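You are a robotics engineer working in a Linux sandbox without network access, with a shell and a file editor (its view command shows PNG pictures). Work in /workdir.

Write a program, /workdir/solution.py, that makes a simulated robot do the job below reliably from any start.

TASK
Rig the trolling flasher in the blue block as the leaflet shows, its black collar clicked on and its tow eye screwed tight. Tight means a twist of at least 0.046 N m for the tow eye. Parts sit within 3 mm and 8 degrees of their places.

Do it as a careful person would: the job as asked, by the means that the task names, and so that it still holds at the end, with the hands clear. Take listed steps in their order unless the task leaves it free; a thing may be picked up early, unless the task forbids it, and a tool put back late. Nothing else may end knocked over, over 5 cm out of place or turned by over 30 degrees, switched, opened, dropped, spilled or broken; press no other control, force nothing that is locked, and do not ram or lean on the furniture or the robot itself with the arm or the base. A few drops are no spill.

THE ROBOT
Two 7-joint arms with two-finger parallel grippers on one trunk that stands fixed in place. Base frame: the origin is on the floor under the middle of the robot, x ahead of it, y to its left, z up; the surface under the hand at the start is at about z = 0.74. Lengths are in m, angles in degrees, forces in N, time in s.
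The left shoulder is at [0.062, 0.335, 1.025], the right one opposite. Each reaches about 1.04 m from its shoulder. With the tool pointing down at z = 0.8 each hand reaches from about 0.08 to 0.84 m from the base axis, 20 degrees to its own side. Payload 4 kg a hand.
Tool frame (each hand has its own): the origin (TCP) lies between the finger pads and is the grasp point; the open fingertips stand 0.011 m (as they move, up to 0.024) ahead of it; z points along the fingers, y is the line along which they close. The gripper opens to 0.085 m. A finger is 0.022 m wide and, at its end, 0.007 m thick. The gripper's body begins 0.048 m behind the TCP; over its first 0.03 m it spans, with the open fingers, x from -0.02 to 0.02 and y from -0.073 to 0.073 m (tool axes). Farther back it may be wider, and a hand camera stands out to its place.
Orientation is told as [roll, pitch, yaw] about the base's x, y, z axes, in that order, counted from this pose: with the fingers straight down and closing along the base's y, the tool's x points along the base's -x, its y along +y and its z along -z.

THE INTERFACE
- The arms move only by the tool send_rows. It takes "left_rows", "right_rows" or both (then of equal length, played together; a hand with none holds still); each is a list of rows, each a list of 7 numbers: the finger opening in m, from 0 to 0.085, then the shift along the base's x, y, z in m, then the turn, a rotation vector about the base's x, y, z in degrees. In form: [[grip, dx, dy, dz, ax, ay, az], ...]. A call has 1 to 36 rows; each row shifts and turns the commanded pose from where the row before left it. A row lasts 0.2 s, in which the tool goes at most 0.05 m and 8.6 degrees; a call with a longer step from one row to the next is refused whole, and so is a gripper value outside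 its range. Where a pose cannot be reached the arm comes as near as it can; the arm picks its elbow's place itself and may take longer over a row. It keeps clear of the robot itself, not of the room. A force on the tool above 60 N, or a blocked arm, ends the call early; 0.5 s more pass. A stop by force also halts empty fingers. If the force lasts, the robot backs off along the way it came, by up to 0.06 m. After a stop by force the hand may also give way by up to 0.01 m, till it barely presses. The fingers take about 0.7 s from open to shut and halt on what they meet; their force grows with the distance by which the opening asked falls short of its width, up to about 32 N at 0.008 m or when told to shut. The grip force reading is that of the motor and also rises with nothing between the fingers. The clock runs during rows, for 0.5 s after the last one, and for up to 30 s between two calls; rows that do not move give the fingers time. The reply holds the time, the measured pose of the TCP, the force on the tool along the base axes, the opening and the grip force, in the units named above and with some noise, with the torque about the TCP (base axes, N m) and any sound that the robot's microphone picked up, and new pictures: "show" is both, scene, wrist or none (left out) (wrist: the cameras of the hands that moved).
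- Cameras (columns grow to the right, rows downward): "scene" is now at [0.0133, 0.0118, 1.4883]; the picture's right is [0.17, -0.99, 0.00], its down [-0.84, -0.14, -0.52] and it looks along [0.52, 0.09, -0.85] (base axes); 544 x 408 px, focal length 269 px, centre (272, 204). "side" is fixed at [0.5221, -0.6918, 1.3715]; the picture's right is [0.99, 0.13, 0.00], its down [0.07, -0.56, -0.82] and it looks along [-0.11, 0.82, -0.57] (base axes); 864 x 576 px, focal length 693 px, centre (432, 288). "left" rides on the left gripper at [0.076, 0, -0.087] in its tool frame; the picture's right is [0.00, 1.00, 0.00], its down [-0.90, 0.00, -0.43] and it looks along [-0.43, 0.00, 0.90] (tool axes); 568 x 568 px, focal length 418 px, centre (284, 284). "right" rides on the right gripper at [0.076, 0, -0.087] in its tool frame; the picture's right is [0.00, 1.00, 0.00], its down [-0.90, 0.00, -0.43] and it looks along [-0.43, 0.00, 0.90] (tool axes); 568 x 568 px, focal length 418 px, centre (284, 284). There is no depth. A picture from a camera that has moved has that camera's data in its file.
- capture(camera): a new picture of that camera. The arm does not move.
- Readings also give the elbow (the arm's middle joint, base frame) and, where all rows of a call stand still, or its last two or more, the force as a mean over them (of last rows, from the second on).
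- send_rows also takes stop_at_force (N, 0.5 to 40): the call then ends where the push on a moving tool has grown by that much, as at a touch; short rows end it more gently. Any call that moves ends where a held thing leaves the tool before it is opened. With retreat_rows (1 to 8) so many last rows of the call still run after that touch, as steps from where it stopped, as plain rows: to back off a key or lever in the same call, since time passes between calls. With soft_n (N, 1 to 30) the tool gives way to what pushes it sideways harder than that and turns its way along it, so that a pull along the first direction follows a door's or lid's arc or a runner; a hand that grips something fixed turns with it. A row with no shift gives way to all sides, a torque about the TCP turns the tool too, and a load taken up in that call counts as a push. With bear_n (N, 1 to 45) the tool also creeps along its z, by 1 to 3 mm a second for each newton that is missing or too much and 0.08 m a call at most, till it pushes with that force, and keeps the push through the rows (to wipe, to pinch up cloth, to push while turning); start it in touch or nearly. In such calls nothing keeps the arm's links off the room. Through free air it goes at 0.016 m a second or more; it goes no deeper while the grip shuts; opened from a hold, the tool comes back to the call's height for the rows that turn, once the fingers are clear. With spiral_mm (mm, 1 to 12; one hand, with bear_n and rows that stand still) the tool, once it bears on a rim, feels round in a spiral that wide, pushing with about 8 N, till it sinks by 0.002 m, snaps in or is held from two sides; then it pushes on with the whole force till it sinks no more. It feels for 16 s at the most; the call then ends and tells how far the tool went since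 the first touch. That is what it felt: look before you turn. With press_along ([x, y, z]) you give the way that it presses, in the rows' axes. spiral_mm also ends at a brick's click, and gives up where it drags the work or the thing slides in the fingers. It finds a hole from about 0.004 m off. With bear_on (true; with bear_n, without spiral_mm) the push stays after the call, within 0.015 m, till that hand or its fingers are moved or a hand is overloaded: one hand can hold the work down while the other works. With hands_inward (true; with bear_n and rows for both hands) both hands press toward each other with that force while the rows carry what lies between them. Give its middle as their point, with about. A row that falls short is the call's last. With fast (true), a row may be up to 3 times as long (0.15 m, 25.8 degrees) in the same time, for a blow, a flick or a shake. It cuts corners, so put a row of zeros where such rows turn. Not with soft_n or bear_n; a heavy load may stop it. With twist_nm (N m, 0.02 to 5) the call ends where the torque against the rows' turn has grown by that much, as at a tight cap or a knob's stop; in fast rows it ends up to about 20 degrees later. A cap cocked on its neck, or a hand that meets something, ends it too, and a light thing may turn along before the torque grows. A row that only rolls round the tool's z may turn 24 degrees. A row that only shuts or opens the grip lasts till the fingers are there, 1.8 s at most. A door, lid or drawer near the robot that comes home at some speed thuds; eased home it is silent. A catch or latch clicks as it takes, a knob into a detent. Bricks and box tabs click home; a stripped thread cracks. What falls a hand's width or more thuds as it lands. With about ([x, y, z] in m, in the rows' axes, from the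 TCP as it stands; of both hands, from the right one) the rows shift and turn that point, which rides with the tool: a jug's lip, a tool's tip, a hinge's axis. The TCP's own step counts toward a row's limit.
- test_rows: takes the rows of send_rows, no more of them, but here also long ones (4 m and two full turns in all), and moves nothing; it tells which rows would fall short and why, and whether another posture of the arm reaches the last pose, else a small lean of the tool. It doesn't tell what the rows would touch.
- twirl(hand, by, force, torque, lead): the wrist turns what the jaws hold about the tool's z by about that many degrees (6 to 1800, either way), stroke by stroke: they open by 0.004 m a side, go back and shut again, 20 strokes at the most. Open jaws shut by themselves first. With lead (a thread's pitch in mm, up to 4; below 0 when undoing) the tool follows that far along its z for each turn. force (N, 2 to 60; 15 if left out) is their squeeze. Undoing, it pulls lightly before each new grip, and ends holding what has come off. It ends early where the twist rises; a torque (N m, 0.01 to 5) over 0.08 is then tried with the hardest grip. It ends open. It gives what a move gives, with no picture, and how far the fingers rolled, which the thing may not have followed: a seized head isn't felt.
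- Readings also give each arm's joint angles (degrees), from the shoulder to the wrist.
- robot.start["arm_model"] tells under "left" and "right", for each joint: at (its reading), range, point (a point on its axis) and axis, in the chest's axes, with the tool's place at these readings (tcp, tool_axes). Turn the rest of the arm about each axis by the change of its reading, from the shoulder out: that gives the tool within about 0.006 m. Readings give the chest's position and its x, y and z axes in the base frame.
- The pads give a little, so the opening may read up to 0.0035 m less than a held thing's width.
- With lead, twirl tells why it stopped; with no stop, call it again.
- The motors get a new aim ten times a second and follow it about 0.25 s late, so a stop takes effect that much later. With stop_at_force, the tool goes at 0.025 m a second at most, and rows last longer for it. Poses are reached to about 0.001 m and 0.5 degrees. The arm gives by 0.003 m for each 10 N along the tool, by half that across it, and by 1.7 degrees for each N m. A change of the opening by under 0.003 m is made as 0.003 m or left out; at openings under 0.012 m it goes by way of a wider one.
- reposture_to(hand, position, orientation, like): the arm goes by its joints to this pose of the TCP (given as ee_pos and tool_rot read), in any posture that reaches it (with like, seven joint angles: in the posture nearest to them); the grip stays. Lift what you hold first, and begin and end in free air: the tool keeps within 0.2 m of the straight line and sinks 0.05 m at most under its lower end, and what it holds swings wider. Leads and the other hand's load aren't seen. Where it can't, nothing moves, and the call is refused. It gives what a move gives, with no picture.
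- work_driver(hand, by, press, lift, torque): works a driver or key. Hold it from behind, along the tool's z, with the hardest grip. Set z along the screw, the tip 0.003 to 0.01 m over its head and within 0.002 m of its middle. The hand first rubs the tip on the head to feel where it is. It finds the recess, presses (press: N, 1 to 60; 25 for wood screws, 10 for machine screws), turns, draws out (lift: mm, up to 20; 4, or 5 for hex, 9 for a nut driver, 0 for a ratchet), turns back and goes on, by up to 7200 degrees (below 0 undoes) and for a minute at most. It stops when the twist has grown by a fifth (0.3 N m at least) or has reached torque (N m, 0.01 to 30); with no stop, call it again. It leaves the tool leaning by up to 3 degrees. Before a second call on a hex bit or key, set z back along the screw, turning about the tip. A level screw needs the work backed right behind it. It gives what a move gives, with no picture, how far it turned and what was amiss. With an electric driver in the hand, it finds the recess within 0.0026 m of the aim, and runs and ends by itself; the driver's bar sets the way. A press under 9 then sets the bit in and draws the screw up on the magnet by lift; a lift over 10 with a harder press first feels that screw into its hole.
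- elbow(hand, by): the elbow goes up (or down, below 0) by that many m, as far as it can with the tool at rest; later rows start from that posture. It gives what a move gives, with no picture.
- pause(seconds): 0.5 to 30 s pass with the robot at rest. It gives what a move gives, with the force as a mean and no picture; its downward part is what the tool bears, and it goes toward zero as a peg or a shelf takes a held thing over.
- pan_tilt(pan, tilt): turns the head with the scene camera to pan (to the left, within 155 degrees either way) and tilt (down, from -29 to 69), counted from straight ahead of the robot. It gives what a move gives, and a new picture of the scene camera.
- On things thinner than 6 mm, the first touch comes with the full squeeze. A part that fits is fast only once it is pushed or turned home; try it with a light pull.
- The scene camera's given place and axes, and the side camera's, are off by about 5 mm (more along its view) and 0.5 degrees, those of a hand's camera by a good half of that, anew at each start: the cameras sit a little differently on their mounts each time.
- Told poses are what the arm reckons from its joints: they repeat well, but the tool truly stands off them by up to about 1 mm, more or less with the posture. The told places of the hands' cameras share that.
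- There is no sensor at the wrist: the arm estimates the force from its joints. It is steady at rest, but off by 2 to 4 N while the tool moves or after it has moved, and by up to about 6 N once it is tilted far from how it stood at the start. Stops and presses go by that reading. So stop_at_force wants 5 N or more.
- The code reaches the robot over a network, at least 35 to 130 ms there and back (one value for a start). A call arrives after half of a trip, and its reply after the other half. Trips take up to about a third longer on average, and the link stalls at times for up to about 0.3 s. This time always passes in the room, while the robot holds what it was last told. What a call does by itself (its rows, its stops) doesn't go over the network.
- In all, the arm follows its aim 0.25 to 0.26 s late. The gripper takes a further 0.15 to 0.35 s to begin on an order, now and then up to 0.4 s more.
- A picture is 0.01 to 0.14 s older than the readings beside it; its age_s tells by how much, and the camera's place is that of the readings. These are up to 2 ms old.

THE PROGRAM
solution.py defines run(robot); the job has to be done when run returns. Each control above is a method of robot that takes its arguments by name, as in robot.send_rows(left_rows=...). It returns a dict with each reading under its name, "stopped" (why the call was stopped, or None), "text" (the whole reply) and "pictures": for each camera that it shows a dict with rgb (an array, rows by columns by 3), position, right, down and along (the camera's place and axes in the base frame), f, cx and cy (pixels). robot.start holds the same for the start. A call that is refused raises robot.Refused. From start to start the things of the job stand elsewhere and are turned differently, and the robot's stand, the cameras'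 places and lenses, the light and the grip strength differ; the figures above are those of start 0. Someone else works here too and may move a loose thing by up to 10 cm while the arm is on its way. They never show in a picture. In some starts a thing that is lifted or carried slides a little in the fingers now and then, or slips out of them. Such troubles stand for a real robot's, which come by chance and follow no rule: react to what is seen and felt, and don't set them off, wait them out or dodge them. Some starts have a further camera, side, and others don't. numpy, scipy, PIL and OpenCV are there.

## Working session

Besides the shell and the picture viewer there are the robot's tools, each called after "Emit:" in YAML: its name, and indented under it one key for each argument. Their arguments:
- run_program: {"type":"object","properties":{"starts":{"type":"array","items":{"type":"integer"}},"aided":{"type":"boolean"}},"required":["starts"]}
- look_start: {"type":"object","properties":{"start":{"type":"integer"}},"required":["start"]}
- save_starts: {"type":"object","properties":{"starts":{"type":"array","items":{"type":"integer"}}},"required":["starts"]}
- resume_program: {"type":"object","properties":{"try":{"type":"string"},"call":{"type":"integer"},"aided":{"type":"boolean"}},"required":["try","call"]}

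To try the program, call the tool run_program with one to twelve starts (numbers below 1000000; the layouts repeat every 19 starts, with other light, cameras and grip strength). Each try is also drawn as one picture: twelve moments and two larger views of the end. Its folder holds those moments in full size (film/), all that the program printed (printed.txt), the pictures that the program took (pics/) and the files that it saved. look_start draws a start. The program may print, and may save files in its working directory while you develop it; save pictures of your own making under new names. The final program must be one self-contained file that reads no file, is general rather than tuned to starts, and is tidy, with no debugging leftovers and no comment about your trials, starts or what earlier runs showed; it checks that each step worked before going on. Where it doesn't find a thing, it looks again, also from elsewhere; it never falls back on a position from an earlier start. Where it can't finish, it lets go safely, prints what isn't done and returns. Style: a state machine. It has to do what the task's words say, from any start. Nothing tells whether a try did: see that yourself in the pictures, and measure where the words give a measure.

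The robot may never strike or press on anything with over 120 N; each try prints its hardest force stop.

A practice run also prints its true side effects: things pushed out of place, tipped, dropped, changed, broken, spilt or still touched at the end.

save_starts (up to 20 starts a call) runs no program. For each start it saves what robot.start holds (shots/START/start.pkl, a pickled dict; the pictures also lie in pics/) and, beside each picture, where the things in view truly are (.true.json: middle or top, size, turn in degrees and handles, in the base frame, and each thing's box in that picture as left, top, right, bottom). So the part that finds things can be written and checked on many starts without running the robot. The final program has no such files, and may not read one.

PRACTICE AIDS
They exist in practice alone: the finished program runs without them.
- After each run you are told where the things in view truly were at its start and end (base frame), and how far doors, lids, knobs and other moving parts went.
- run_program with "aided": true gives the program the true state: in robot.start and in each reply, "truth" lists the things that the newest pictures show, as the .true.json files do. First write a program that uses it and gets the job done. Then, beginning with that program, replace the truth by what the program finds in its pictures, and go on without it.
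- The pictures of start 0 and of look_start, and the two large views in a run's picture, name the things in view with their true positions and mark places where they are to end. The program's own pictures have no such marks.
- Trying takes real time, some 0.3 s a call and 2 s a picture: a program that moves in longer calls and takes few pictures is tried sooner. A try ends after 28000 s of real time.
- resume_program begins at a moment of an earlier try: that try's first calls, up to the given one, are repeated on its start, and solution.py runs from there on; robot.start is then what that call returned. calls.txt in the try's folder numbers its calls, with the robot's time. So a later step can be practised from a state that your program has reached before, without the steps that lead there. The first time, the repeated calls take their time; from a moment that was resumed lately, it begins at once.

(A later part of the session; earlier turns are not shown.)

Emit:
run_program:
  starts: [212,213,214,215,216,217,218,219]
  aided: true

```text
start 212: the program ran to its end; ended at 1028 s after 404 calls; force stops 1, the hardest at 60 N; side effects: none; picture: runs/040_start212/film.png
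truly, at the start (base frame, m): keel weight middle [0.368, 0.255, 0.766], turned -40.0 degrees; green rig bead middle [0.46, 0.118, 0.763], turned 136.0 degrees; star bush middle [0.382, 0.058, 0.767], turned 158.0 degrees; disc star middle [0.54, 0.2, 0.779], turned -90.0 degrees; red rig bead middle [0.351, 0.22, 0.763], turned 151.0 degrees; leaf carrier middle [0.315, -0.085, 0.769], turned -12.0 degrees; core tube middle [0.575, -0.215, 0.783], turned -90.0 degrees; rotor leaf middle [0.561, -0.275, 0.804], turned 0.0 degrees; rotor leaf middle [0.561, -0.32, 0.804], turned 0.0 degrees; rotor leaf middle [0.561, -0.365, 0.804], turned 0.0 degrees; rotor leaf middle [0.561, -0.41, 0.804], turned 0.0 degrees; leaf hood middle [0.354, -0.441, 0.767], turned 40.0 degrees; red rig bead middle [0.459, -0.227, 0.763], turned 17.0 degrees; nose cone middle [0.39, -0.31, 0.766], turned -90.0 degrees; green rig bead middle [0.646, -0.203, 0.745], turned 43.0 degrees; flasher shaft middle [0.45, -0.076, 0.772], turned 0.0 degrees
truly, at the end (base frame, m): keel weight middle [0.368, 0.255, 0.766], turned -40.0 degrees; green rig bead middle [0.46, 0.118, 0.763], turned 136.0 degrees; star bush middle [0.382, 0.058, 0.767], turned 157.0 degrees; disc star middle [0.541, 0.198, 0.783], turned -59.0 degrees; red rig bead middle [0.351, 0.22, 0.763], turned 151.0 degrees; leaf carrier middle [0.315, -0.085, 0.768], turned -12.0 degrees; core tube middle [0.575, -0.215, 0.783], turned -90.0 degrees; rotor leaf middle [0.561, -0.275, 0.804], turned 0.0 degrees; rotor leaf middle [0.559, -0.32, 0.804], turned 0.0 degrees; rotor leaf middle [0.561, -0.365, 0.804], turned 0.0 degrees; rotor leaf middle [0.446, -0.488, 0.753], turned 178.0 degrees; leaf hood middle [0.354,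 -0.441, 0.767], turned 40.0 degrees; red rig bead middle [0.459, -0.227, 0.763], turned 17.0 degrees; nose cone middle [0.39, -0.31, 0.766], turned -90.0 degrees; green rig bead middle [0.646, -0.203, 0.745], turned 43.0 degrees; flasher shaft middle [0.45, -0.076, 0.772], turned 0.0 degrees
DROP disc star [-0.036 -0.109  0.   ] t 91.8
Step 1: dropped on purpose.
EXPERIMENT disc star RECOVERED t 363.6
DROP leaf [-0.028  0.102  0.   ] t 418.7
Step 1: dropped on purpose.
Step 1: the leaf is not between the fingers.
Step 1: the leaf is not between the fingers.
Step 1: the leaf does not come to lie as it should.
EXPERIMENT leaf GIVEN UP t 1022.5
Not done: shaft, keel weight, green bead, star bush, disc star, collar, red bead, leaf carrier, core tube, leaf, leaf, leaf, leaf, leaf hood, red bead, nose cone, green bead, tow eye, setting the star and the rotor square, standing the shaft plumb.

start 213: the program ran to its end; ended at 915 s after 284 calls; force stops 0; side effects: none; picture: runs/040_start213/film.png
truly, at the start (base frame, m): keel weight middle [0.264, 0.26, 0.766], turned 12.0 degrees; green rig bead middle [0.304, 0.158, 0.763], turned -151.0 degrees; star bush middle [0.244, 0.011, 0.767], turned 142.0 degrees; disc star middle [0.44, 0.2, 0.779], turned -90.0 degrees; red rig bead middle [0.228, -0.149, 0.745], turned -116.0 degrees; leaf carrier middle [0.471, 0.019, 0.775], turned -159.0 degrees; core tube middle [0.475, -0.215, 0.783], turned -90.0 degrees; rotor leaf middle [0.461, -0.275, 0.804], turned 0.0 degrees; rotor leaf middle [0.461, -0.32, 0.804], turned 0.0 degrees; rotor leaf middle [0.461, -0.365, 0.804], turned 0.0 degrees; rotor leaf middle [0.461, -0.41, 0.804], turned 0.0 degrees; leaf hood middle [0.349, -0.392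, 0.767], turned 46.0 degrees; red rig bead middle [0.265, -0.106, 0.763], turned -90.0 degrees; nose cone middle [0.29, -0.31, 0.766], turned -90.0 degrees; green rig bead middle [0.508, -0.158, 0.763], turned 57.0 degrees; flasher shaft middle [0.35, -0.076, 0.772], turned 0.0 degrees
truly, at the end (base frame, m): keel weight middle [0.264, 0.26, 0.766], turned 13.0 degrees; green rig bead middle [0.304, 0.158, 0.763], turned -151.0 degrees; star bush middle [0.244, 0.011, 0.767], turned 142.0 degrees; disc star middle [0.439, 0.201, 0.779], turned -91.0 degrees; red rig bead middle [0.228, -0.149, 0.745], turned -116.0 degrees; leaf carrier middle [0.471, 0.019, 0.775], turned -159.0 degrees; core tube middle [0.475, -0.215, 0.783], turned -90.0 degrees; rotor leaf middle [0.461, -0.275, 0.804], turned 0.0 degrees; rotor leaf middle [0.461, -0.32, 0.804], turned 0.0 degrees; rotor leaf middle [0.461, -0.365, 0.804], turned 0.0 degrees; rotor leaf middle [0.461, -0.409, 0.804], turned 0.0 degrees; leaf hood middle [0.377, -0.32, 0.767], turned 46.0 degrees; red rig bead middle [0.265, -0.106, 0.763], turned -90.0 degrees; nose cone middle [0.29, -0.31, 0.766], turned -90.0 degrees; green rig bead middle [0.508, -0.158, 0.763], turned 57.0 degrees; flasher shaft middle [0.35, -0.076, 0.772], turned 0.0 degrees
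DROP leaf [-0.045  0.076  0.   ] t 101.1
Step 1: dropped on purpose.
EXPERIMENT leaf RECOVERED t 615.4
DROP disc star [-0.054 -0.044  0.   ] t 678.9
Step 1: dropped on purpose.
EXPERIMENT disc star RECOVERED t 895.4
Not done: shaft, keel weight, green bead, star bush, disc star, collar, red bead, leaf carrier, core tube, leaf, leaf, leaf, leaf, leaf hood, red bead, nose cone, green bead, tow eye, setting the star and the rotor square, standing the shaft plumb.

start 214: the program ran to its end; ended at 942 s after 348 calls; force stops 0; side effects: none; picture: runs/040_start214/film.png
truly, at the start (base frame, m): keel weight middle [0.357, 0.166, 0.766], turned 32.0 degrees; green rig bead middle [0.29, 0.337, 0.763], turned 68.0 degrees; star bush middle [0.396, 0.415, 0.767], turned -178.0 degrees; disc star middle [0.49, 0.35, 0.779], turned -90.0 degrees; red rig bead middle [0.289, -0.028, 0.763], turned -124.0 degrees; leaf carrier middle [0.553, 0.188, 0.775], turned -16.0 degrees; core tube middle [0.525, -0.065, 0.783], turned -90.0 degrees; rotor leaf middle [0.511, -0.125, 0.804], turned 0.0 degrees; rotor leaf middle [0.511, -0.17, 0.804], turned 0.0 degrees; rotor leaf middle [0.511, -0.215, 0.804], turned 0.0 degrees; rotor leaf middle [0.511, -0.26, 0.804], turned 0.0 degrees; leaf hood middle [0.311, -0.226, 0.767], turned -122.0 degrees; red rig bead middle [0.472, -0.175, 0.763], turned 83.0 degrees; nose cone middle [0.34, -0.16, 0.766], turned -90.0 degrees; green rig bead middle [0.542, -0.023, 0.763], turned 5.0 degrees; flasher shaft middle [0.4, 0.074, 0.772], turned 0.0 degrees
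truly, at the end (base frame, m): keel weight middle [0.358, 0.166, 0.766], turned 32.0 degrees; green rig bead middle [0.29, 0.337, 0.763], turned 68.0 degrees; star bush middle [0.396, 0.415, 0.767], turned -178.0 degrees; disc star middle [0.491, 0.349, 0.779], turned -30.0 degrees; red rig bead middle [0.29, -0.028, 0.763], turned -124.0 degrees; leaf carrier middle [0.554, 0.188, 0.775], turned -16.0 degrees; core tube middle [0.526, -0.065, 0.783], turned -90.0 degrees; rotor leaf middle [0.512, -0.125, 0.804], turned 0.0 degrees; rotor leaf middle [0.512, -0.17, 0.804], turned 0.0 degrees; rotor leaf middle [0.512, -0.215, 0.804], turned 0.0 degrees; rotor leaf middle [0.504, -0.255, 0.781], turned -175.0 degrees; leaf hood middle [0.312, -0.226, 0.767], turned -122.0 degrees; red rig bead middle [0.473, -0.175, 0.763], turned 83.0 degrees; nose cone middle [0.341, -0.16, 0.766], turned -90.0 degrees; green rig bead middle [0.543, -0.023, 0.763], turned 5.0 degrees; flasher shaft middle [0.4, 0.073, 0.772], turned 0.0 degrees
DROP disc star [-0.013 -0.06   0.   ] t 98.8
Step 1: dropped on purpose.
EXPERIMENT disc star RECOVERED t 275.6
DROP leaf [-0.049  0.038  0.   ] t 320.8
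Step 1: dropped on purpose.
Step 1: the leaf is not where it was.
Step 1: the leaf is not between the fingers.
Step 1: the leaf does not come to lie as it should.
EXPERIMENT leaf GIVEN UP t 937.0
Not done: shaft, keel weight, green bead, star bush, disc star, collar, red bead, leaf carrier, core tube, leaf, leaf, leaf, leaf, leaf hood, red bead, nose cone, green bead, tow eye, setting the star and the rotor square, standing the shaft plumb.

start 215: the program ran to its end; ended at 938 s after 326 calls; force stops 0; side effects: none; picture: runs/040_start215/film.png
truly, at the start (base frame, m): keel weight middle [0.447, 0.09, 0.766], turned 5.0 degrees; green rig bead middle [0.305, 0.14, 0.763], turned -51.0 degrees; star bush middle [0.352, 0.157, 0.767], turned 86.0 degrees; disc star middle [0.49, 0.25, 0.779], turned -90.0 degrees; red rig bead middle [0.289, 0.004, 0.763], turned -118.0 degrees; leaf carrier middle [0.546, 0.124, 0.775], turned -80.0 degrees; core tube middle [0.525, -0.165, 0.783], turned -90.0 degrees; rotor leaf middle [0.511, -0.225, 0.804], turned 0.0 degrees; rotor leaf middle [0.511, -0.27, 0.804], turned 0.0 degrees; rotor leaf middle [0.511, -0.315, 0.804], turned 0.0 degrees; rotor leaf middle [0.511, -0.36, 0.804], turned 0.0 degrees; leaf hood middle [0.275, -0.277, 0.763], turned 1.0 degrees; red rig bead middle [0.437, -0.136, 0.763], turned -171.0 degrees; nose cone middle [0.34, -0.26, 0.766], turned -90.0 degrees; green rig bead middle [0.495, 0.032, 0.763], turned -90.0 degrees; flasher shaft middle [0.4, -0.026, 0.772], turned 0.0 degrees
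truly, at the end (base frame, m): keel weight middle [0.447, 0.09, 0.766], turned 5.0 degrees; green rig bead middle [0.305, 0.14, 0.763], turned -51.0 degrees; star bush middle [0.352, 0.157, 0.767], turned 86.0 degrees; disc star middle [0.48, 0.227, 0.776], turned -119.0 degrees; red rig bead middle [0.289, 0.004, 0.763], turned -118.0 degrees; leaf carrier middle [0.546, 0.124, 0.775], turned -80.0 degrees; core tube middle [0.525, -0.165, 0.783], turned -90.0 degrees; rotor leaf middle [0.511, -0.225, 0.804], turned 0.0 degrees; rotor leaf middle [0.511, -0.27, 0.804], turned 0.0 degrees; rotor leaf middle [0.511, -0.315, 0.804], turned 0.0 degrees; rotor leaf middle [0.421, -0.362, 0.759], turned 178.0 degrees; leaf hood middle [0.274, -0.277, 0.763], turned 1.0 degrees; red rig bead middle [0.437, -0.136, 0.763], turned -171.0 degrees; nose cone middle [0.34, -0.26, 0.766], turned -90.0 degrees; green rig bead middle [0.495, 0.032, 0.763], turned -90.0 degrees; flasher shaft middle [0.4, -0.026, 0.772], turned 0.0 degrees
DROP leaf [0.014 0.072 0.   ] t 99.0
Step 1: dropped on purpose.
Step 1: the leaf is not between the fingers.
Step 1: the leaf is not between the fingers.
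Step 1: the leaf is not between the fingers.
EXPERIMENT leaf GIVEN UP t 662.2
DROP disc star [-0.059 -0.097  0.   ] t 697.8
Step 1: dropped on purpose.
EXPERIMENT disc star RECOVERED t 919.6
Not done: shaft, keel weight, green bead, star bush, disc star, collar, red bead, leaf carrier, core tube, leaf, leaf, leaf, leaf, leaf hood, red bead, nose cone, green bead, tow eye, setting the star and the rotor square, standing the shaft plumb.

start 216: the program ran to its end; ended at 1138 s after 383 calls; force stops 0; side effects: none; picture: runs/040_start216/film.png
truly, at the start (base frame, m): keel weight middle [0.311, 0.343, 0.766], turned 65.0 degrees; green rig bead middle [0.238, -0.089, 0.763], turned -26.0 degrees; star bush middle [0.21, 0.188, 0.75], turned 142.0 degrees; disc star middle [0.44, 0.3, 0.779], turned -90.0 degrees; red rig bead middle [0.343, 0.35, 0.763], turned -161.0 degrees; leaf carrier middle [0.493, 0.162, 0.775], turned -56.0 degrees; core tube middle [0.475, -0.115, 0.783], turned -90.0 degrees; rotor leaf middle [0.461, -0.175, 0.804], turned 0.0 degrees; rotor leaf middle [0.461, -0.22, 0.804], turned 0.0 degrees; rotor leaf middle [0.461, -0.265, 0.804], turned 0.0 degrees; rotor leaf middle [0.461, -0.31, 0.804], turned 0.0 degrees; leaf hood middle [0.275, -0.271, 0.767], turned 15.0 degrees; red rig bead middle [0.489, -0.048, 0.763], turned -167.0 degrees; nose cone middle [0.29, -0.21, 0.766], turned -90.0 degrees; green rig bead middle [0.399, -0.078, 0.763], turned 81.0 degrees; flasher shaft middle [0.35, 0.024, 0.772], turned 0.0 degrees
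truly, at the end (base frame, m): keel weight middle [0.311, 0.343, 0.766], turned 65.0 degrees; green rig bead middle [0.238, -0.089, 0.763], turned -26.0 degrees; star bush middle [0.21, 0.188, 0.75], turned 142.0 degrees; disc star middle [0.441, 0.3, 0.779], turned 147.0 degrees; red rig bead middle [0.343, 0.35, 0.763], turned -161.0 degrees; leaf carrier middle [0.493, 0.162, 0.775], turned -56.0 degrees; core tube middle [0.475, -0.115, 0.783], turned -90.0 degrees; rotor leaf middle [0.461, -0.175, 0.804], turned 0.0 degrees; rotor leaf middle [0.461, -0.22, 0.804], turned 0.0 degrees; rotor leaf middle [0.461, -0.265, 0.804], turned 0.0 degrees; rotor leaf middle [0.44, -0.4, 0.751], turned 14.0 degrees; leaf hood middle [0.275, -0.271, 0.767], turned 15.0 degrees; red rig bead middle [0.489, -0.048, 0.763], turned -167.0 degrees; nose cone middle [0.29, -0.21, 0.766], turned -90.0 degrees; green rig bead middle [0.399, -0.078, 0.763], turned 81.0 degrees; flasher shaft middle [0.35, 0.024, 0.772], turned 0.0 degrees
DROP leaf [-0.053  0.167  0.   ] t 105.1
Step 1: dropped on purpose.
Step 1: the leaf slipped from the fingers.
Step 1: the leaf is not where it was.
Step 1: the leaf is not where it was.
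EXPERIMENT leaf GIVEN UP t 843.6
DROP disc star [-0.085 -0.075  0.   ] t 888.4
Step 1: dropped on purpose.
EXPERIMENT disc star RECOVERED t 1091.0
Not done: shaft, keel weight, green bead, star bush, disc star, collar, red bead, leaf carrier, core tube, leaf, leaf, leaf, leaf, leaf hood, red bead, nose cone, green bead, tow eye, setting the star and the rotor square, standing the shaft plumb.

start 217: the program ran to its end; ended at 1000 s after 325 calls; force stops 0; side effects: none; picture: runs/040_start217/film.png
truly, at the start (base frame, m): keel weight middle [0.356, 0.228, 0.766], turned 151.0 degrees; green rig bead middle [0.495, 0.001, 0.763], turned 25.0 degrees; star bush middle [0.283, 0.054, 0.767], turned 145.0 degrees; disc star middle [0.44, 0.2, 0.779], turned -90.0 degrees; red rig bead middle [0.257, -0.14, 0.763], turned 46.0 degrees; leaf carrier middle [0.455, 0.065, 0.775], turned -90.0 degrees; core tube middle [0.475, -0.215, 0.783], turned -90.0 degrees; rotor leaf middle [0.461, -0.275, 0.804], turned 0.0 degrees; rotor leaf middle [0.461, -0.32, 0.804], turned 0.0 degrees; rotor leaf middle [0.461, -0.365, 0.804], turned 0.0 degrees; rotor leaf middle [0.461, -0.41, 0.804], turned 0.0 degrees; leaf hood middle [0.287, -0.434, 0.767], turned -166.0 degrees; red rig bead middle [0.41, -0.356, 0.763], turned -23.0 degrees; nose cone middle [0.29, -0.31, 0.766], turned -90.0 degrees; green rig bead middle [0.531, -0.224, 0.763], turned 67.0 degrees; flasher shaft middle [0.35, -0.076, 0.772], turned 0.0 degrees
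truly, at the end (base frame, m): keel weight middle [0.356, 0.228, 0.766], turned 151.0 degrees; green rig bead middle [0.495, 0.001, 0.763], turned 25.0 degrees; star bush middle [0.283, 0.054, 0.767], turned 145.0 degrees; disc star middle [0.44, 0.201, 0.779], turned -91.0 degrees; red rig bead middle [0.257, -0.14, 0.763], turned 46.0 degrees; leaf carrier middle [0.455, 0.065, 0.775], turned -90.0 degrees; core tube middle [0.475, -0.215, 0.783], turned -88.0 degrees; rotor leaf middle [0.461, -0.275, 0.804], turned 0.0 degrees; rotor leaf middle [0.461, -0.32, 0.804], turned 0.0 degrees; rotor leaf middle [0.461, -0.365, 0.804], turned 0.0 degrees; rotor leaf middle [0.45, -0.456, 0.759], turned -146.0 degrees; leaf hood middle [0.287, -0.434, 0.767], turned -166.0 degrees; red rig bead middle [0.41, -0.356, 0.763], turned -23.0 degrees; nose cone middle [0.29, -0.31, 0.766], turned -90.0 degrees; green rig bead middle [0.531, -0.224, 0.763], turned 67.0 degrees; flasher shaft middle [0.35, -0.076, 0.772], turned 0.0 degrees
DROP leaf [-0.074  0.129  0.   ] t 104.7
Step 1: dropped on purpose.
Step 1: the leaf is not between the fingers.
Step 1: the leaf is not where it was.
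Step 1: the leaf is not between the fingers.
EXPERIMENT leaf GIVEN UP t 841.3
DROP disc star [-0.02  -0.088  0.   ] t 873.2
Step 1: dropped on purpose.
EXPERIMENT disc star RECOVERED t 978.7
Not done: shaft, keel weight, green bead, star bush, disc star, collar, red bead, leaf carrier, core tube, leaf, leaf, leaf, leaf, leaf hood, red bead, nose cone, green bead, tow eye, setting the star and the rotor square, standing the shaft plumb.

start 218: the program ran to its end; ended at 672 s after 262 calls; force stops 0; side effects: none; picture: runs/040_start218/film.png
truly, at the start (base frame, m): keel weight middle [0.4, -0.181, 0.766], turned 133.0 degrees; green rig bead middle [0.443, 0.121, 0.763], turned 105.0 degrees; star bush middle [0.432, 0.325, 0.767], turned -100.0 degrees; disc star middle [0.59, 0.25, 0.779], turned -90.0 degrees; red rig bead middle [0.495, 0.156, 0.763], turned 49.0 degrees; leaf carrier middle [0.583, 0.13, 0.775], turned -109.0 degrees; core tube middle [0.625, -0.165, 0.783], turned -90.0 degrees; rotor leaf middle [0.611, -0.225, 0.804], turned 0.0 degrees; rotor leaf middle [0.611, -0.27, 0.804], turned 0.0 degrees; rotor leaf middle [0.611, -0.315, 0.804], turned 0.0 degrees; rotor leaf middle [0.611, -0.36, 0.804], turned 0.0 degrees; leaf hood middle [0.522, -0.332, 0.767], turned -133.0 degrees; red rig bead middle [0.697, -0.216, 0.745], turned -178.0 degrees; nose cone middle [0.44, -0.26, 0.765], turned -90.0 degrees; green rig bead middle [0.647, -0.318, 0.763], turned -73.0 degrees; flasher shaft middle [0.5, -0.026, 0.772], turned 0.0 degrees
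truly, at the end (base frame, m): keel weight middle [0.4, -0.181, 0.766], turned 133.0 degrees; green rig bead middle [0.443, 0.121, 0.763], turned 105.0 degrees; star bush middle [0.432, 0.325, 0.767], turned -100.0 degrees; disc star middle [0.59, 0.25, 0.779], turned -60.0 degrees; red rig bead middle [0.495, 0.156, 0.763], turned 49.0 degrees; leaf carrier middle [0.419, 0.221, 0.775], turned -73.0 degrees; core tube middle [0.625, -0.165, 0.783], turned -90.0 degrees; rotor leaf middle [0.611, -0.225, 0.804], turned 0.0 degrees; rotor leaf middle [0.611, -0.27, 0.804], turned 0.0 degrees; rotor leaf middle [0.611, -0.315, 0.804], turned 0.0 degrees; rotor leaf middle [0.719, -0.264, 0.741], turned 7.0 degrees; leaf hood middle [0.522, -0.332, 0.767], turned -133.0 degrees; red rig bead middle [0.697, -0.216, 0.745], turned -178.0 degrees; nose cone middle [0.44, -0.26, 0.766], turned -90.0 degrees; green rig bead middle [0.647, -0.318, 0.763], turned -73.0 degrees; flasher shaft middle [0.5, -0.026, 0.772], turned 0.0 degrees
DROP leaf [0.005 0.155 0.   ] t 90.7
Step 1: dropped on purpose.
Step 1: there is no way to take the leaf.
Step 1: there is no way to take the leaf.
Step 1: there is no way to take the leaf.
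EXPERIMENT leaf GIVEN UP t 316.3
DROP disc star [-0.002 -0.047  0.   ] t 338.8
Step 1: dropped on purpose.
EXPERIMENT disc star RECOVERED t 641.1
Not done: shaft, keel weight, green bead, star bush, disc star, collar, red bead, leaf carrier, core tube, leaf, leaf, leaf, leaf, leaf hood, red bead, nose cone, green bead, tow eye, setting the star and the rotor square, standing the shaft plumb.

start 219: the program ran to its end; ended at 1136 s after 452 calls; force stops 0; side effects: none; picture: runs/040_start219/film.png
truly, at the start (base frame, m): keel weight middle [0.38, 0.381, 0.766], turned -37.0 degrees; green rig bead middle [0.514, 0.17, 0.763], turned -171.0 degrees; star bush middle [0.552, 0.419, 0.767], turned 96.0 degrees; disc star middle [0.54, 0.35, 0.779], turned -90.0 degrees; red rig bead middle [0.42, 0.215, 0.763], turned -175.0 degrees; leaf carrier middle [0.598, 0.176, 0.775], turned -120.0 degrees; core tube middle [0.575, -0.065, 0.783], turned -90.0 degrees; rotor leaf middle [0.561, -0.125, 0.804], turned 0.0 degrees; rotor leaf middle [0.561, -0.17, 0.804], turned 0.0 degrees; rotor leaf middle [0.561, -0.215, 0.804], turned 0.0 degrees; rotor leaf middle [0.561, -0.26, 0.804], turned 0.0 degrees; leaf hood middle [0.481, -0.262, 0.767], turned 57.0 degrees; red rig bead middle [0.475, -0.142, 0.763], turned 171.0 degrees; nose cone middle [0.39, -0.16, 0.766], turned -90.0 degrees; green rig bead middle [0.371, 0.109, 0.763], turned 71.0 degrees; flasher shaft middle [0.45, 0.074, 0.772], turned 0.0 degrees
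truly, at the end (base frame, m): keel weight middle [0.38, 0.381, 0.766], turned -37.0 degrees; green rig bead middle [0.514, 0.17, 0.763], turned -171.0 degrees; star bush middle [0.552, 0.419, 0.767], turned 96.0 degrees; disc star middle [0.541, 0.35, 0.779], turned -31.0 degrees; red rig bead middle [0.42, 0.215, 0.763], turned -175.0 degrees; leaf carrier middle [0.598, 0.176, 0.775], turned -120.0 degrees; core tube middle [0.575, -0.065, 0.783], turned -90.0 degrees; rotor leaf middle [0.561, -0.125, 0.804], turned 0.0 degrees; rotor leaf middle [0.561, -0.17, 0.804], turned 0.0 degrees; rotor leaf middle [0.561, -0.215, 0.804], turned 0.0 degrees; rotor leaf middle [0.364, -0.062, 0.759], turned 0.0 degrees; leaf hood middle [0.481, -0.262, 0.767], turned 57.0 degrees; red rig bead middle [0.475, -0.142, 0.763], turned 171.0 degrees; nose cone middle [0.39, -0.16, 0.766], turned -90.0 degrees; green rig bead middle [0.371, 0.109, 0.763], turned 71.0 degrees; flasher shaft middle [0.45, 0.074, 0.772], turned 0.0 degrees
DROP leaf [-0.011  0.107  0.   ] t 94.9
Step 1: dropped on purpose.
EXPERIMENT leaf RECOVERED t 538.1
DROP disc star [-0.054 -0.058  0.   ] t 584.5
Step 1: dropped on purpose.
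EXPERIMENT disc star RECOVERED t 758.5
DROP leaf [-0.061  0.067  0.   ] t 808.2
Step 1: dropped on purpose.
Not done: shaft, keel weight, green bead, star bush, disc star, collar, red bead, leaf carrier, core tube, leaf, leaf, leaf, leaf, leaf hood, red bead, nose cone, green bead, tow eye, setting the star and the rotor square, standing the shaft plumb.
```

```bash
cd /workdir; cat /tmp/offline.txt | tail -60; cat dev/slog.py; sed -n 480,600p src/g_job.py
```

```text
0 22s green bead n=16 from block [ 0.071 -0.202] gap 5: shut r(49,0) set down r(41,-1) shut r(101,51) >r(79,52) 
1 10s leaf carrier n=7 from block [0.096 0.069] gap 10: shut l(-59,52) >l(-65,52) 
2 124s green bead n=16 from block [-0.073  0.011] gap 8: <drag 4> touch r(150,-24) -> [-0.103  0.001] (10s) shut l(27,51) >l(-15,51) 
3 83s nose cone n=15 from block [-0.039 -0.127] gap 9: shut l(-19,51) >l(-65,52) 
4 251s red bead n=14 from block [-0.08  -0.021] gap 6: -> [-0.08  -0.021] (44s) shut r(75,51) set down r(-6,49) 
   TROUBLE there is no way to slide the red bead in slide_part FAIL
5 15s red bead n=14 from block [-0.144 -0.065] gap 5: shut r(113,52) inward 18 r(113,52) >r(74,51) 
import sys,re
for st in sys.argv[2:]:
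    print('=====',st);last=''
    for l in open('/workdir/runs/%s_start%s/log.txt'%(sys.argv[1],st)):
        l=l.rstrip()
        m=re.match(r'#(\d+) located (.*?) \[(.*?)\] lean (\S+) yaw (\S+) d \[(.*?)\] rot \[(.*?)\] share (\S+)(?: TRUE err \[(.*?)\] tilt (\S+) yaw (\S+))?',l)
        if m:
            f=lambda s,k=1:' '.join('%.0f'%(float(x)*k) for x in (s or '').split())
            print(' L%s %s [%s] %s/%s d[%s] r[%s] %s T[%s]%s/%s'%(m[1],m[2][:4],f(m[3],1000),f(m[4]),f(m[5]),f(m[6]),f(m[7]),m[8][:4],f(m[9]),m[10],f(m[11])));continue
        m=re.match(r'\s+(touch|led|shut|in \S+|set down|back) (.) t (\S+) \[(.*?)\] \[(.*?)\] F \[(.*?)\] o (\S+)',l)
        if m: print('    %s %s %s [%s] (%s) F[%s] o%.0f%s'%(m[1],m[2],m[3].split('.')[0],' '.join('%.0f'%(float(x)*1000) for x in m[4].split()),' '.join(m[5].split()),' '.join('%.0f'%float(x) for x in m[6].split(',')),float(m[7])*1000,' STOP' if 'held' in l else ''));continue
        if l.startswith('!!'): print(l[:80])
        wanted = chart.inset < MM - OVERHANG if part.flat else chart.inset > 0.035
        for state in chart.nearest(wanted & (chart.gaps > 0.012)):
            pose = chart.move(state) @ part.pose
            if not part.flat or self.lies_square(pose):
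                there = Thing(part.kind, self.bench.settled(part.shape, pose), part.fallen)
                if all(norm(there.middle - place) > 0.03 for place in tried):
                    if any(self.leads_on(*best) for best in itertools.islice(self.grasps(there), 1)):
                        return state
                    tried.append(there.middle)
        return None

    def attempts(self):
        """How often a flat part has been taken or pushed to no avail just as it lies now."""
        return self.part.flat * sum(cKDTree(cloud).query(self.part.cloud)[0].max() < 5 * MM for cloud in self.handled)

    def slide_part(self):
        """Slides a part toward a place where it can be taken; if there is no way, takes its neighbour away.

        A push from the side may shift the board as well, so it is followed by a look round.
        """
        bench, part, barred = self.bench, self.part, []
        if not part.flat or bench.inset(part.middle) < 3 * MM - OVERHANG:
            self.useless.append(part.middle)
        chart, stuck = Chart(bench, part, bench.cloud(part), self.arms), bench.props(part) or self.attempts() % 2
        self.handled.append(part.cloud)
        if stuck and self.lead(chart.shoves(), chart.cloud, 4):
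            self.miss(part, part.pose)
            return self.survey
        while len(barred) < 8 and (state := self.destination(chart, barred)) is not None:
            route = chart.route(state)
            note("route", part, None, len(route), [])
            turns = chart.hold(route[0])
            for moves in chart.stretches(route):
                if self.lead(chart.swivels(moves) if turns else chart.drags(moves), chart.cloud, 4 if turns else 8):
                    part.pose, part.measured = bench.settled(part.shape, moves[-1] @ part.pose), False
                    return self.survey if turns else self.approach
            barred.append(route[0])
        near = [thing for thing in bench.loose
                if thing is not part and not thing.kind.perch and norm(thing.middle - part.middle) < 0.17]
        if not near:
            raise Trouble("there is no way to slide the %s" % part.kind.name)
        self.part, self.useless = min(near, key=lambda thing: norm(thing.middle - part.middle)), []
        return self.approach

    def lead(self, ways, cloud, force):
        """Takes the best of some ways of the fingertips that is clear of a cloud, and tells whether there was one."""
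        options = [(cost + self.effort(arm, path[0]) + self.strain(arm, path[-1]), arm, opening, path)
                   for cost, opening, path in ways for arm in self.arms]
        for _, arm, opening, path in sorted(options, key=lambda option: option[0]):
            boxes, above = hand_boxes(opening), path[0].shifted(UP * 0.03)
            if all(self.bench.room(pose, boxes, cloud) > 2 * MM
                   for pose in itertools.chain(path[::-1], spread([above, *path], 0.009))):
                if self.reaches(arm, above.shifted(UP * 0.03), *path):
                    arm.set_grip(opening, rest=3)
                    if self.go(arm, above, path):
                        self.arm = arm
                        self.wipe(path, force)
                        return True
        return False

    def wipe(self, path, force):
        """Sets the fingertips down at the start of a path and leads them along it under a light push."""
        arm = self.arm
        arm.settle(path[0].shifted(UP * 0.008))
        arm.slide(-UP * 0.022, step=0.0012, stop_at_force=6)
        log(arm, "touch", path[0])
        if arm.pose.p[2] > path[0].p[2] + 4.5 * MM:
            raise Trouble("the fingers met something beside the %s" % self.part.kind.name)
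        arm.press(force, -UP)
        for first in range(1, len(path), 5):
            poses = [Pose(at_height(pose.p, arm.aim.p[2]), pose.R) for pose in path[first:first + 5]]
            arm.press(force, -UP, *poses, rest=0, turn_step=2.5)
            log(arm, "led", poses[-1])
        arm.slide(UP * 0.012, step=0.0015)
        arm.slide(UP * 0.02, step=0.005)

    # ------------------------------------------------------------ the shaft

    def ways_to_block(self, arm, held):
        """For either way round of the tab, the tool's poses: two to look from, at the slot, in it, and drawn back."""
        goals = [self.block.pose @ Pose(UP * BLOCK.height, spin(angle)) @ held.inverse() for angle in (0, 180)]
        for goal in sorted(goals, key=lambda pose: self.strain(arm, pose)):
            looks = [goal.shifted(UP * 0.025 + way * goal.R[:, 1]) for way in (0.045, -0.045)]
            yield *looks, goal, goal.shifted(-UP * TAB_DEPTH), goal.shifted(self.way_out(goal) + UP * 0.007)

    def stand_shaft(self):
        """Puts the shaft's tab into the block's slot."""
        arm, block = self.arm, self.block
        for first, second, goal, *rest in self.ways_to_block(arm, arm.held):
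            if self.go(arm, first, [second, goal, *rest]):
                break
        else:
            return self.lay_aside()
        views, prior = [arm.look(), arm.look(second)], block.pose
        rough = best_move(BLOCK, prior, views, shifts(*LEVEL * 0.005))
        block.pose = fit(BLOCK, rough, views, [0.003, 0.003, 0.0002], [0.01, 0.01, 2])[0]
        note("block", block, prior, 0, views)
        goal, mouth = block.pose @ prior.inverse() @ goal, block.pose.p[2] + BLOCK.height
        arm.move(goal.shifted(UP * 0.015), step=0.02)
        for along, across in ((0, 0), (1.5, 0), (-1.5, 0), (0, 1.2), (0, -1.2), (3, 0), (-3, 0), (0, 2.4), (0, -2.4)):
            arm.settle(goal.shifted(block.pose.R @ [along * MM, across * MM, 0.004]), arm.held.p)
            depth = self.work_tab_in(mouth)
            if depth > TAB_DEPTH - 0.003:
                self.let_go(Pose(block.pose(UP * (BLOCK.height - TAB_DEPTH)), block.pose.R))
                self.shaft, self.felt = self.part, True
                return self.draw_back
            arm.slide(UP * (depth + 0.006), step=0.005)
        raise Trouble("the shaft does not go into the block")

    def work_tab_in(self, mouth):
        """Lowers the tab; where it sticks in the slot, twists it to and fro under a push. Tells how deep it has got."""
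        arm = self.arm
        depth, twist = mouth - self.lower(TAB_DEPTH + 0.008, force=8)[2], 0
        log(arm, "in %.1f" % (depth / MM))
        for angle in (0, 2, -2, 4, -4, 7, -7, 0):
            if not -1 * MM < depth < TAB_DEPTH - 0.003:
                break
            foot = arm.pose(arm.held.p)
            arm.press(12 if depth < 0.005 else 20, -UP, swung(arm.aim, foot, angle - twist))
            depth, twist = mouth - arm.pose(arm.held.p)[2], angle
            log(arm, "twisted %d: %.1f" % (angle, depth / MM))
```

```bash
cd /workdir && python3 dev/slog.py 040 212 214 | cut -c1-200
```

```text
===== 212
 L021 disc [542 197 779] 1/-0 d[1 -2 2] r[-1 0 0] 0.76 T[2 -3 -0]0/-90
    shut r 87 [543 190 793] (90 51) F[-2 0 1] o61
!! DROP disc star [-0.036 -0.109  0.   ] t 91.8
!! Step 1: dropped on purpose.
 L041 disc [505 88 760] 0/86 d[1 -1 0] r[-0 0 1] 0.66 T[0 -2 0]0/-94
    touch r 182 [508 93 784] (60 12) F[-0 0 1] o0
    led r 187 [557 95 784] (60 12) F[-4 0 8] o0
    led r 191 [608 93 784] (60 12) F[-3 1 8] o0
 L043 disc [603 86 760] 0/79 d[-2 -2 2] r[-0 -0 -7] 0.65 T[1 -2 1]0/-101
    touch r 225 [603 86 784] (60 25) F[0 -0 2] o0
    led r 230 [605 135 785] (60 25) F[-0 -3 7] o0
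    led r 231 [604 146 785] (60 25) F[-1 -3 8] o0
 L045 disc [600 142 759] 0/80 d[-4 -4 1] r[0 0 1] 0.63 T[1 -2 -0]0/-100
    touch r 274 [573 146 786] (60 25) F[-1 0 3] o0
    led r 279 [622 147 786] (60 25) F[-3 -0 7] o0
    led r 280 [624 146 785] (60 25) F[-3 1 9] o0
 L047 disc [648 142 753] 16/81 d[-2 1 1] r[-1 -3 0] 0.53 T[-1 -0 -2]16/-99
    touch l 324 [622 146 784] (0 0) F[0 1 -1] o0
    led l 330 [610 176 783] (0 0) F[-2 0 6] o0
    led l 331 [624 176 783] (0 0) F[-4 -0 8] o0
 L049 disc [651 172 753] 16/80 d[1 0 -0] r[-0 -4 -1] 0.51 T[-0 -1 -2]15/-100
    shut l 360 [648 174 768] (-10 37) F[2 0 -2] o61
!! EXPERIMENT disc star RECOVERED t 363.6
    back l 386 [536 194 797] (30 51) F[2 0 -1] o61
 L051 leaf [559 -412 834] 1/2 d[0 -0 -0] r[1 0 5] 0.64 T[-2 -2 0]1/0
    shut r 411 [561 -412 852] (2 -8) F[-0 1 1] o1
!! DROP leaf [-0.028  0.102  0.   ] t 418.7
!! Step 1: dropped on purpose.
 L071 leaf [625 -330 763] 93/63 d[54 -26 3] r[4 -2 179] 0.79 T[-0 -1 3]94/63
 L072 leaf [626 -329 762] 94/63 d[0 0 -1] r[-1 1 -0] 0.85 T[0 -1 3]94/63
    shut r 512 [607 -318 784] (-27 -1) F[1 2 4] o1
!! Step 1: the leaf is not between the fingers.
 L091 leaf [631 -329 761] 94/57 d[6 0 -1] r[0 0 -6] 0.80 T[0 -1 2]93/57
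    touch r 583 [598 -346 782] (0 0) F[0 1 1] o0
    led r 586 [606 -312 782] (0 0) F[-2 -2 5] o0
 L110 leaf [641 -295 760] 95/78 d[60 -10 1] r[7 0 178] 0.78 T[-0 -2 2]94/78
    shut r 659 [614 -289 794] (-12 1) F[-1 -1 17] o10
!! Step 1: the leaf is not between the fingers.
 L130 leaf [641 -306 758] 94/84 d[-0 -0 -0] r[-14 5 -2] 0.63 T[-1 -2 0]94/83
    shut r 737 [612 -302 782] (-7 0) F[-1 1 1] o30
    set down r 748 [448 -384 783] (-7 2) F[-0 0 0] o30
 L131 leaf [477 -387 758] 90/82 d[-1 1 -3] r[14 -3 -1] 0.64 T[-2 0 -1]90/84
    touch r 788 [447 -383 779] (27 0) F[-1 1 1] o50
    led r 795 [447 -383 780] (75 0) F[-2 0 4] o50
    led r 798 [448 -382 780] (105 0) F[-1 1 0] o50
    led r 801 [448 -382 780] (138 0) F[-0 0 4] o50
 L151 leaf [457 -351 758] 90/162 d[10 1 0] r[0 -0 -18] 0.65 T[0 1 -0]90/161
    touch r 866 [448 -379 779] (-73 0) F[-0 1 1] o50
    led r 870 [448 -381 779] (-42 0) F[-2 0 5] o50
 L171 leaf [447 -349 758] 90/-180 d[-0 1 0] r[0 -0 0] 0.63 T[-1 2 -0]90/179
    touch r 938 [448 -379 783] (-60 0) F[-0 -0 0] o0
    led r 944 [448 -428 783] (-60 0) F[-2 2 7] o0
    led r 945 [448 -438 783] (-60 0) F[-1 4 8] o0
 L173 leaf [447 -409 758] 90/-180 d[-0 0 0] r[0 -0 -0] 0.64 T[-0 1 -0]90/179
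    touch r 975 [447 -412 783] (-60 0) F[-0 1 0] o0
    led r 980 [448 -459 783] (-60 0) F[-0 4 7] o0
!! Step 1: the leaf does not come to lie as it should.
!! EXPERIMENT leaf GIVEN UP t 1022.5
!! Not done: shaft, keel weight, green bead, star bush, disc star, collar, red b
===== 214
 L021 disc [491 348 779] 1/-0 d[2 -1 -0] r[-0 -1 -0] 0.74 T[1 -2 -1]0/-90
    shut r 94 [491 342 792] (90 52) F[-0 -0 2] o60
!! DROP disc star [-0.013 -0.06   0.   ] t 98.8
!! Step 1: dropped on purpose.
 L041 disc [476 285 758] 0/89 d[-1 0 -2] r[-0 -0 90] 0.65 T[-1 -1 -1]0/-90
    touch l 194 [476 285 783] (-60 0) F[-1 0 0] o0
    led l 199 [525 274 783] (-60 0) F[-2 2 9] o0
    led l 201 [557 285 783] (-60 0) F[-3 -0 9] o0
 L043 disc [549 285 759] 0/-0 d[-7 -0 1] r[-0 -0 -90] 0.64 T[-0 -1 -0]0/-90
    touch l 234 [522 285 783] (-60 0) F[1 1 1] o0
    led l 239 [570 284 783] (-60 0) F[-4 0 8] o0
    led l 240 [574 285 783] (-60 0) F[-4 -1 8] o0
 L045 disc [595 285 754] 18/1 d[-4 -0 1] r[1 -1 1] 0.57 T[-1 -1 -2]18/-90
    shut l 272 [593 284 769] (0 34) F[-0 -0 2] o61
!! EXPERIMENT disc star RECOVERED t 275.6
    back l 291 [487 342 796] (60 52) F[0 1 -2] o61
 L047 leaf [509 -261 834] 1/3 d[0 0 -1] r[0 -1 4] 0.70 T[-1 -1 0]1/0
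    shut r 316 [510 -261 851] (3 -8) F[0 -3 0] o2
!! DROP leaf [-0.049  0.038  0.   ] t 320.8
!! Step 1: dropped on purpose.
 L067 leaf [429 -163 760] 90/107 d[-49 56 1] r[-0 -0 4] 0.86 T[-0 -0 0]90/108
 L068 leaf [431 -160 755] 93/-68 d[2 3 -5] r[160 57 -4] 0.71 T[2 1 -3]90/108
    touch r 415 [403 -170 779] (57 0) F[-1 -2 1] o50
    led r 421 [403 -172 780] (105 0) F[-1 -2 4] o50
    led r 425 [403 -171 780] (138 0) F[0 -1 4] o50
 L088 leaf [420 -153 758] 88/-29 d[17 -12 -0] r[-2 -12 -29] 0.67 T[-1 -2 -2]90/155
    touch r 496 [405 -180 779] (-84 0) F[1 -2 0] o50
    led r 501 [405 -179 779] (-42 0) F[-2 -2 3] o50
 L108 leaf [406 -152 759] 90/-5 d[1 -2 1] r[0 -0 -5] 0.65 T[-1 -5 0]90/-179
    touch r 572 [404 -181 783] (-30 0) F[-2 -2 -0] o0
    led r 577 [404 -230 783] (-30 0) F[-3 1 7] o0
    led r 581 [403 -283 783] (-30 0) F[-1 1 8] o0
    led r 582 [404 -291 783] (-30 0) F[-2 2 7] o0
 L110 leaf [401 -256 757] 89/4 d[-5 6 -1] r[0 -22 10] 0.62 T[1 3 -2]90/-179
    touch r 615 [402 -259 783] (-60 0) F[-2 -2 1] o0
    led r 620 [402 -307 783] (-60 0) F[0 1 8] o0
 L112 leaf [401 -310 764] 72/-179 d[0 -3 1] r[-8 170 58] 0.79 T[-0 -1 1]72/-179
    shut r 648 [401 -341 769] (-89 4) F[-1 -2 -1] o29
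    in 9.2 r 665 [510 -276 815] (-87 -69) F[-1 -1 1] o29
    in 17.5 r 676 [510 -278 823] (-87 -69) F[-0 -2 1] o29
    in 9.1 r 682 [510 -275 815] (-87 -68) F[-1 -2 2] o29
    in -1.7 r 692 [510 -279 804] (-87 -68) F[0 -5 5] o29
 L114 leaf [514 -260 834] 1/-178 d[4 1 -0] r[1 0 -2] 0.34 T[7 -1 22]90/-172
!! Step 1: the leaf is not where it was.
 L133 leaf [508 -291 771] 97/-178 d[9 -75 0] r[135 21 102] 0.61 T[-1 -3 -7]90/-172
 L134 leaf [518 -277 771] 94/-166 d[10 14 -1] r[-2 -5 11] 0.58 T[3 10 -9]90/-172
 L135 leaf [514 -282 778] 89/-165 d[-3 -5 7] r[-4 -6 -1] 0.61 T[-0 5 -4]90/-172
    shut r 833 [498 -249 792] (-75 -22) F[-7 4 1] o1
!! Step 1: the leaf is not between the fingers.
 L154 leaf [510 -275 789] 63/-176 d[-5 7 11] r[-29 19 -14] 0.60 T[3 7 -6]117/-175
!! Step 1: the leaf does not come to lie as it should.
!! EXPERIMENT leaf GIVEN UP t 937.0
!! Not done: shaft, keel weight, green bead, star bush, disc star, collar, red b
```

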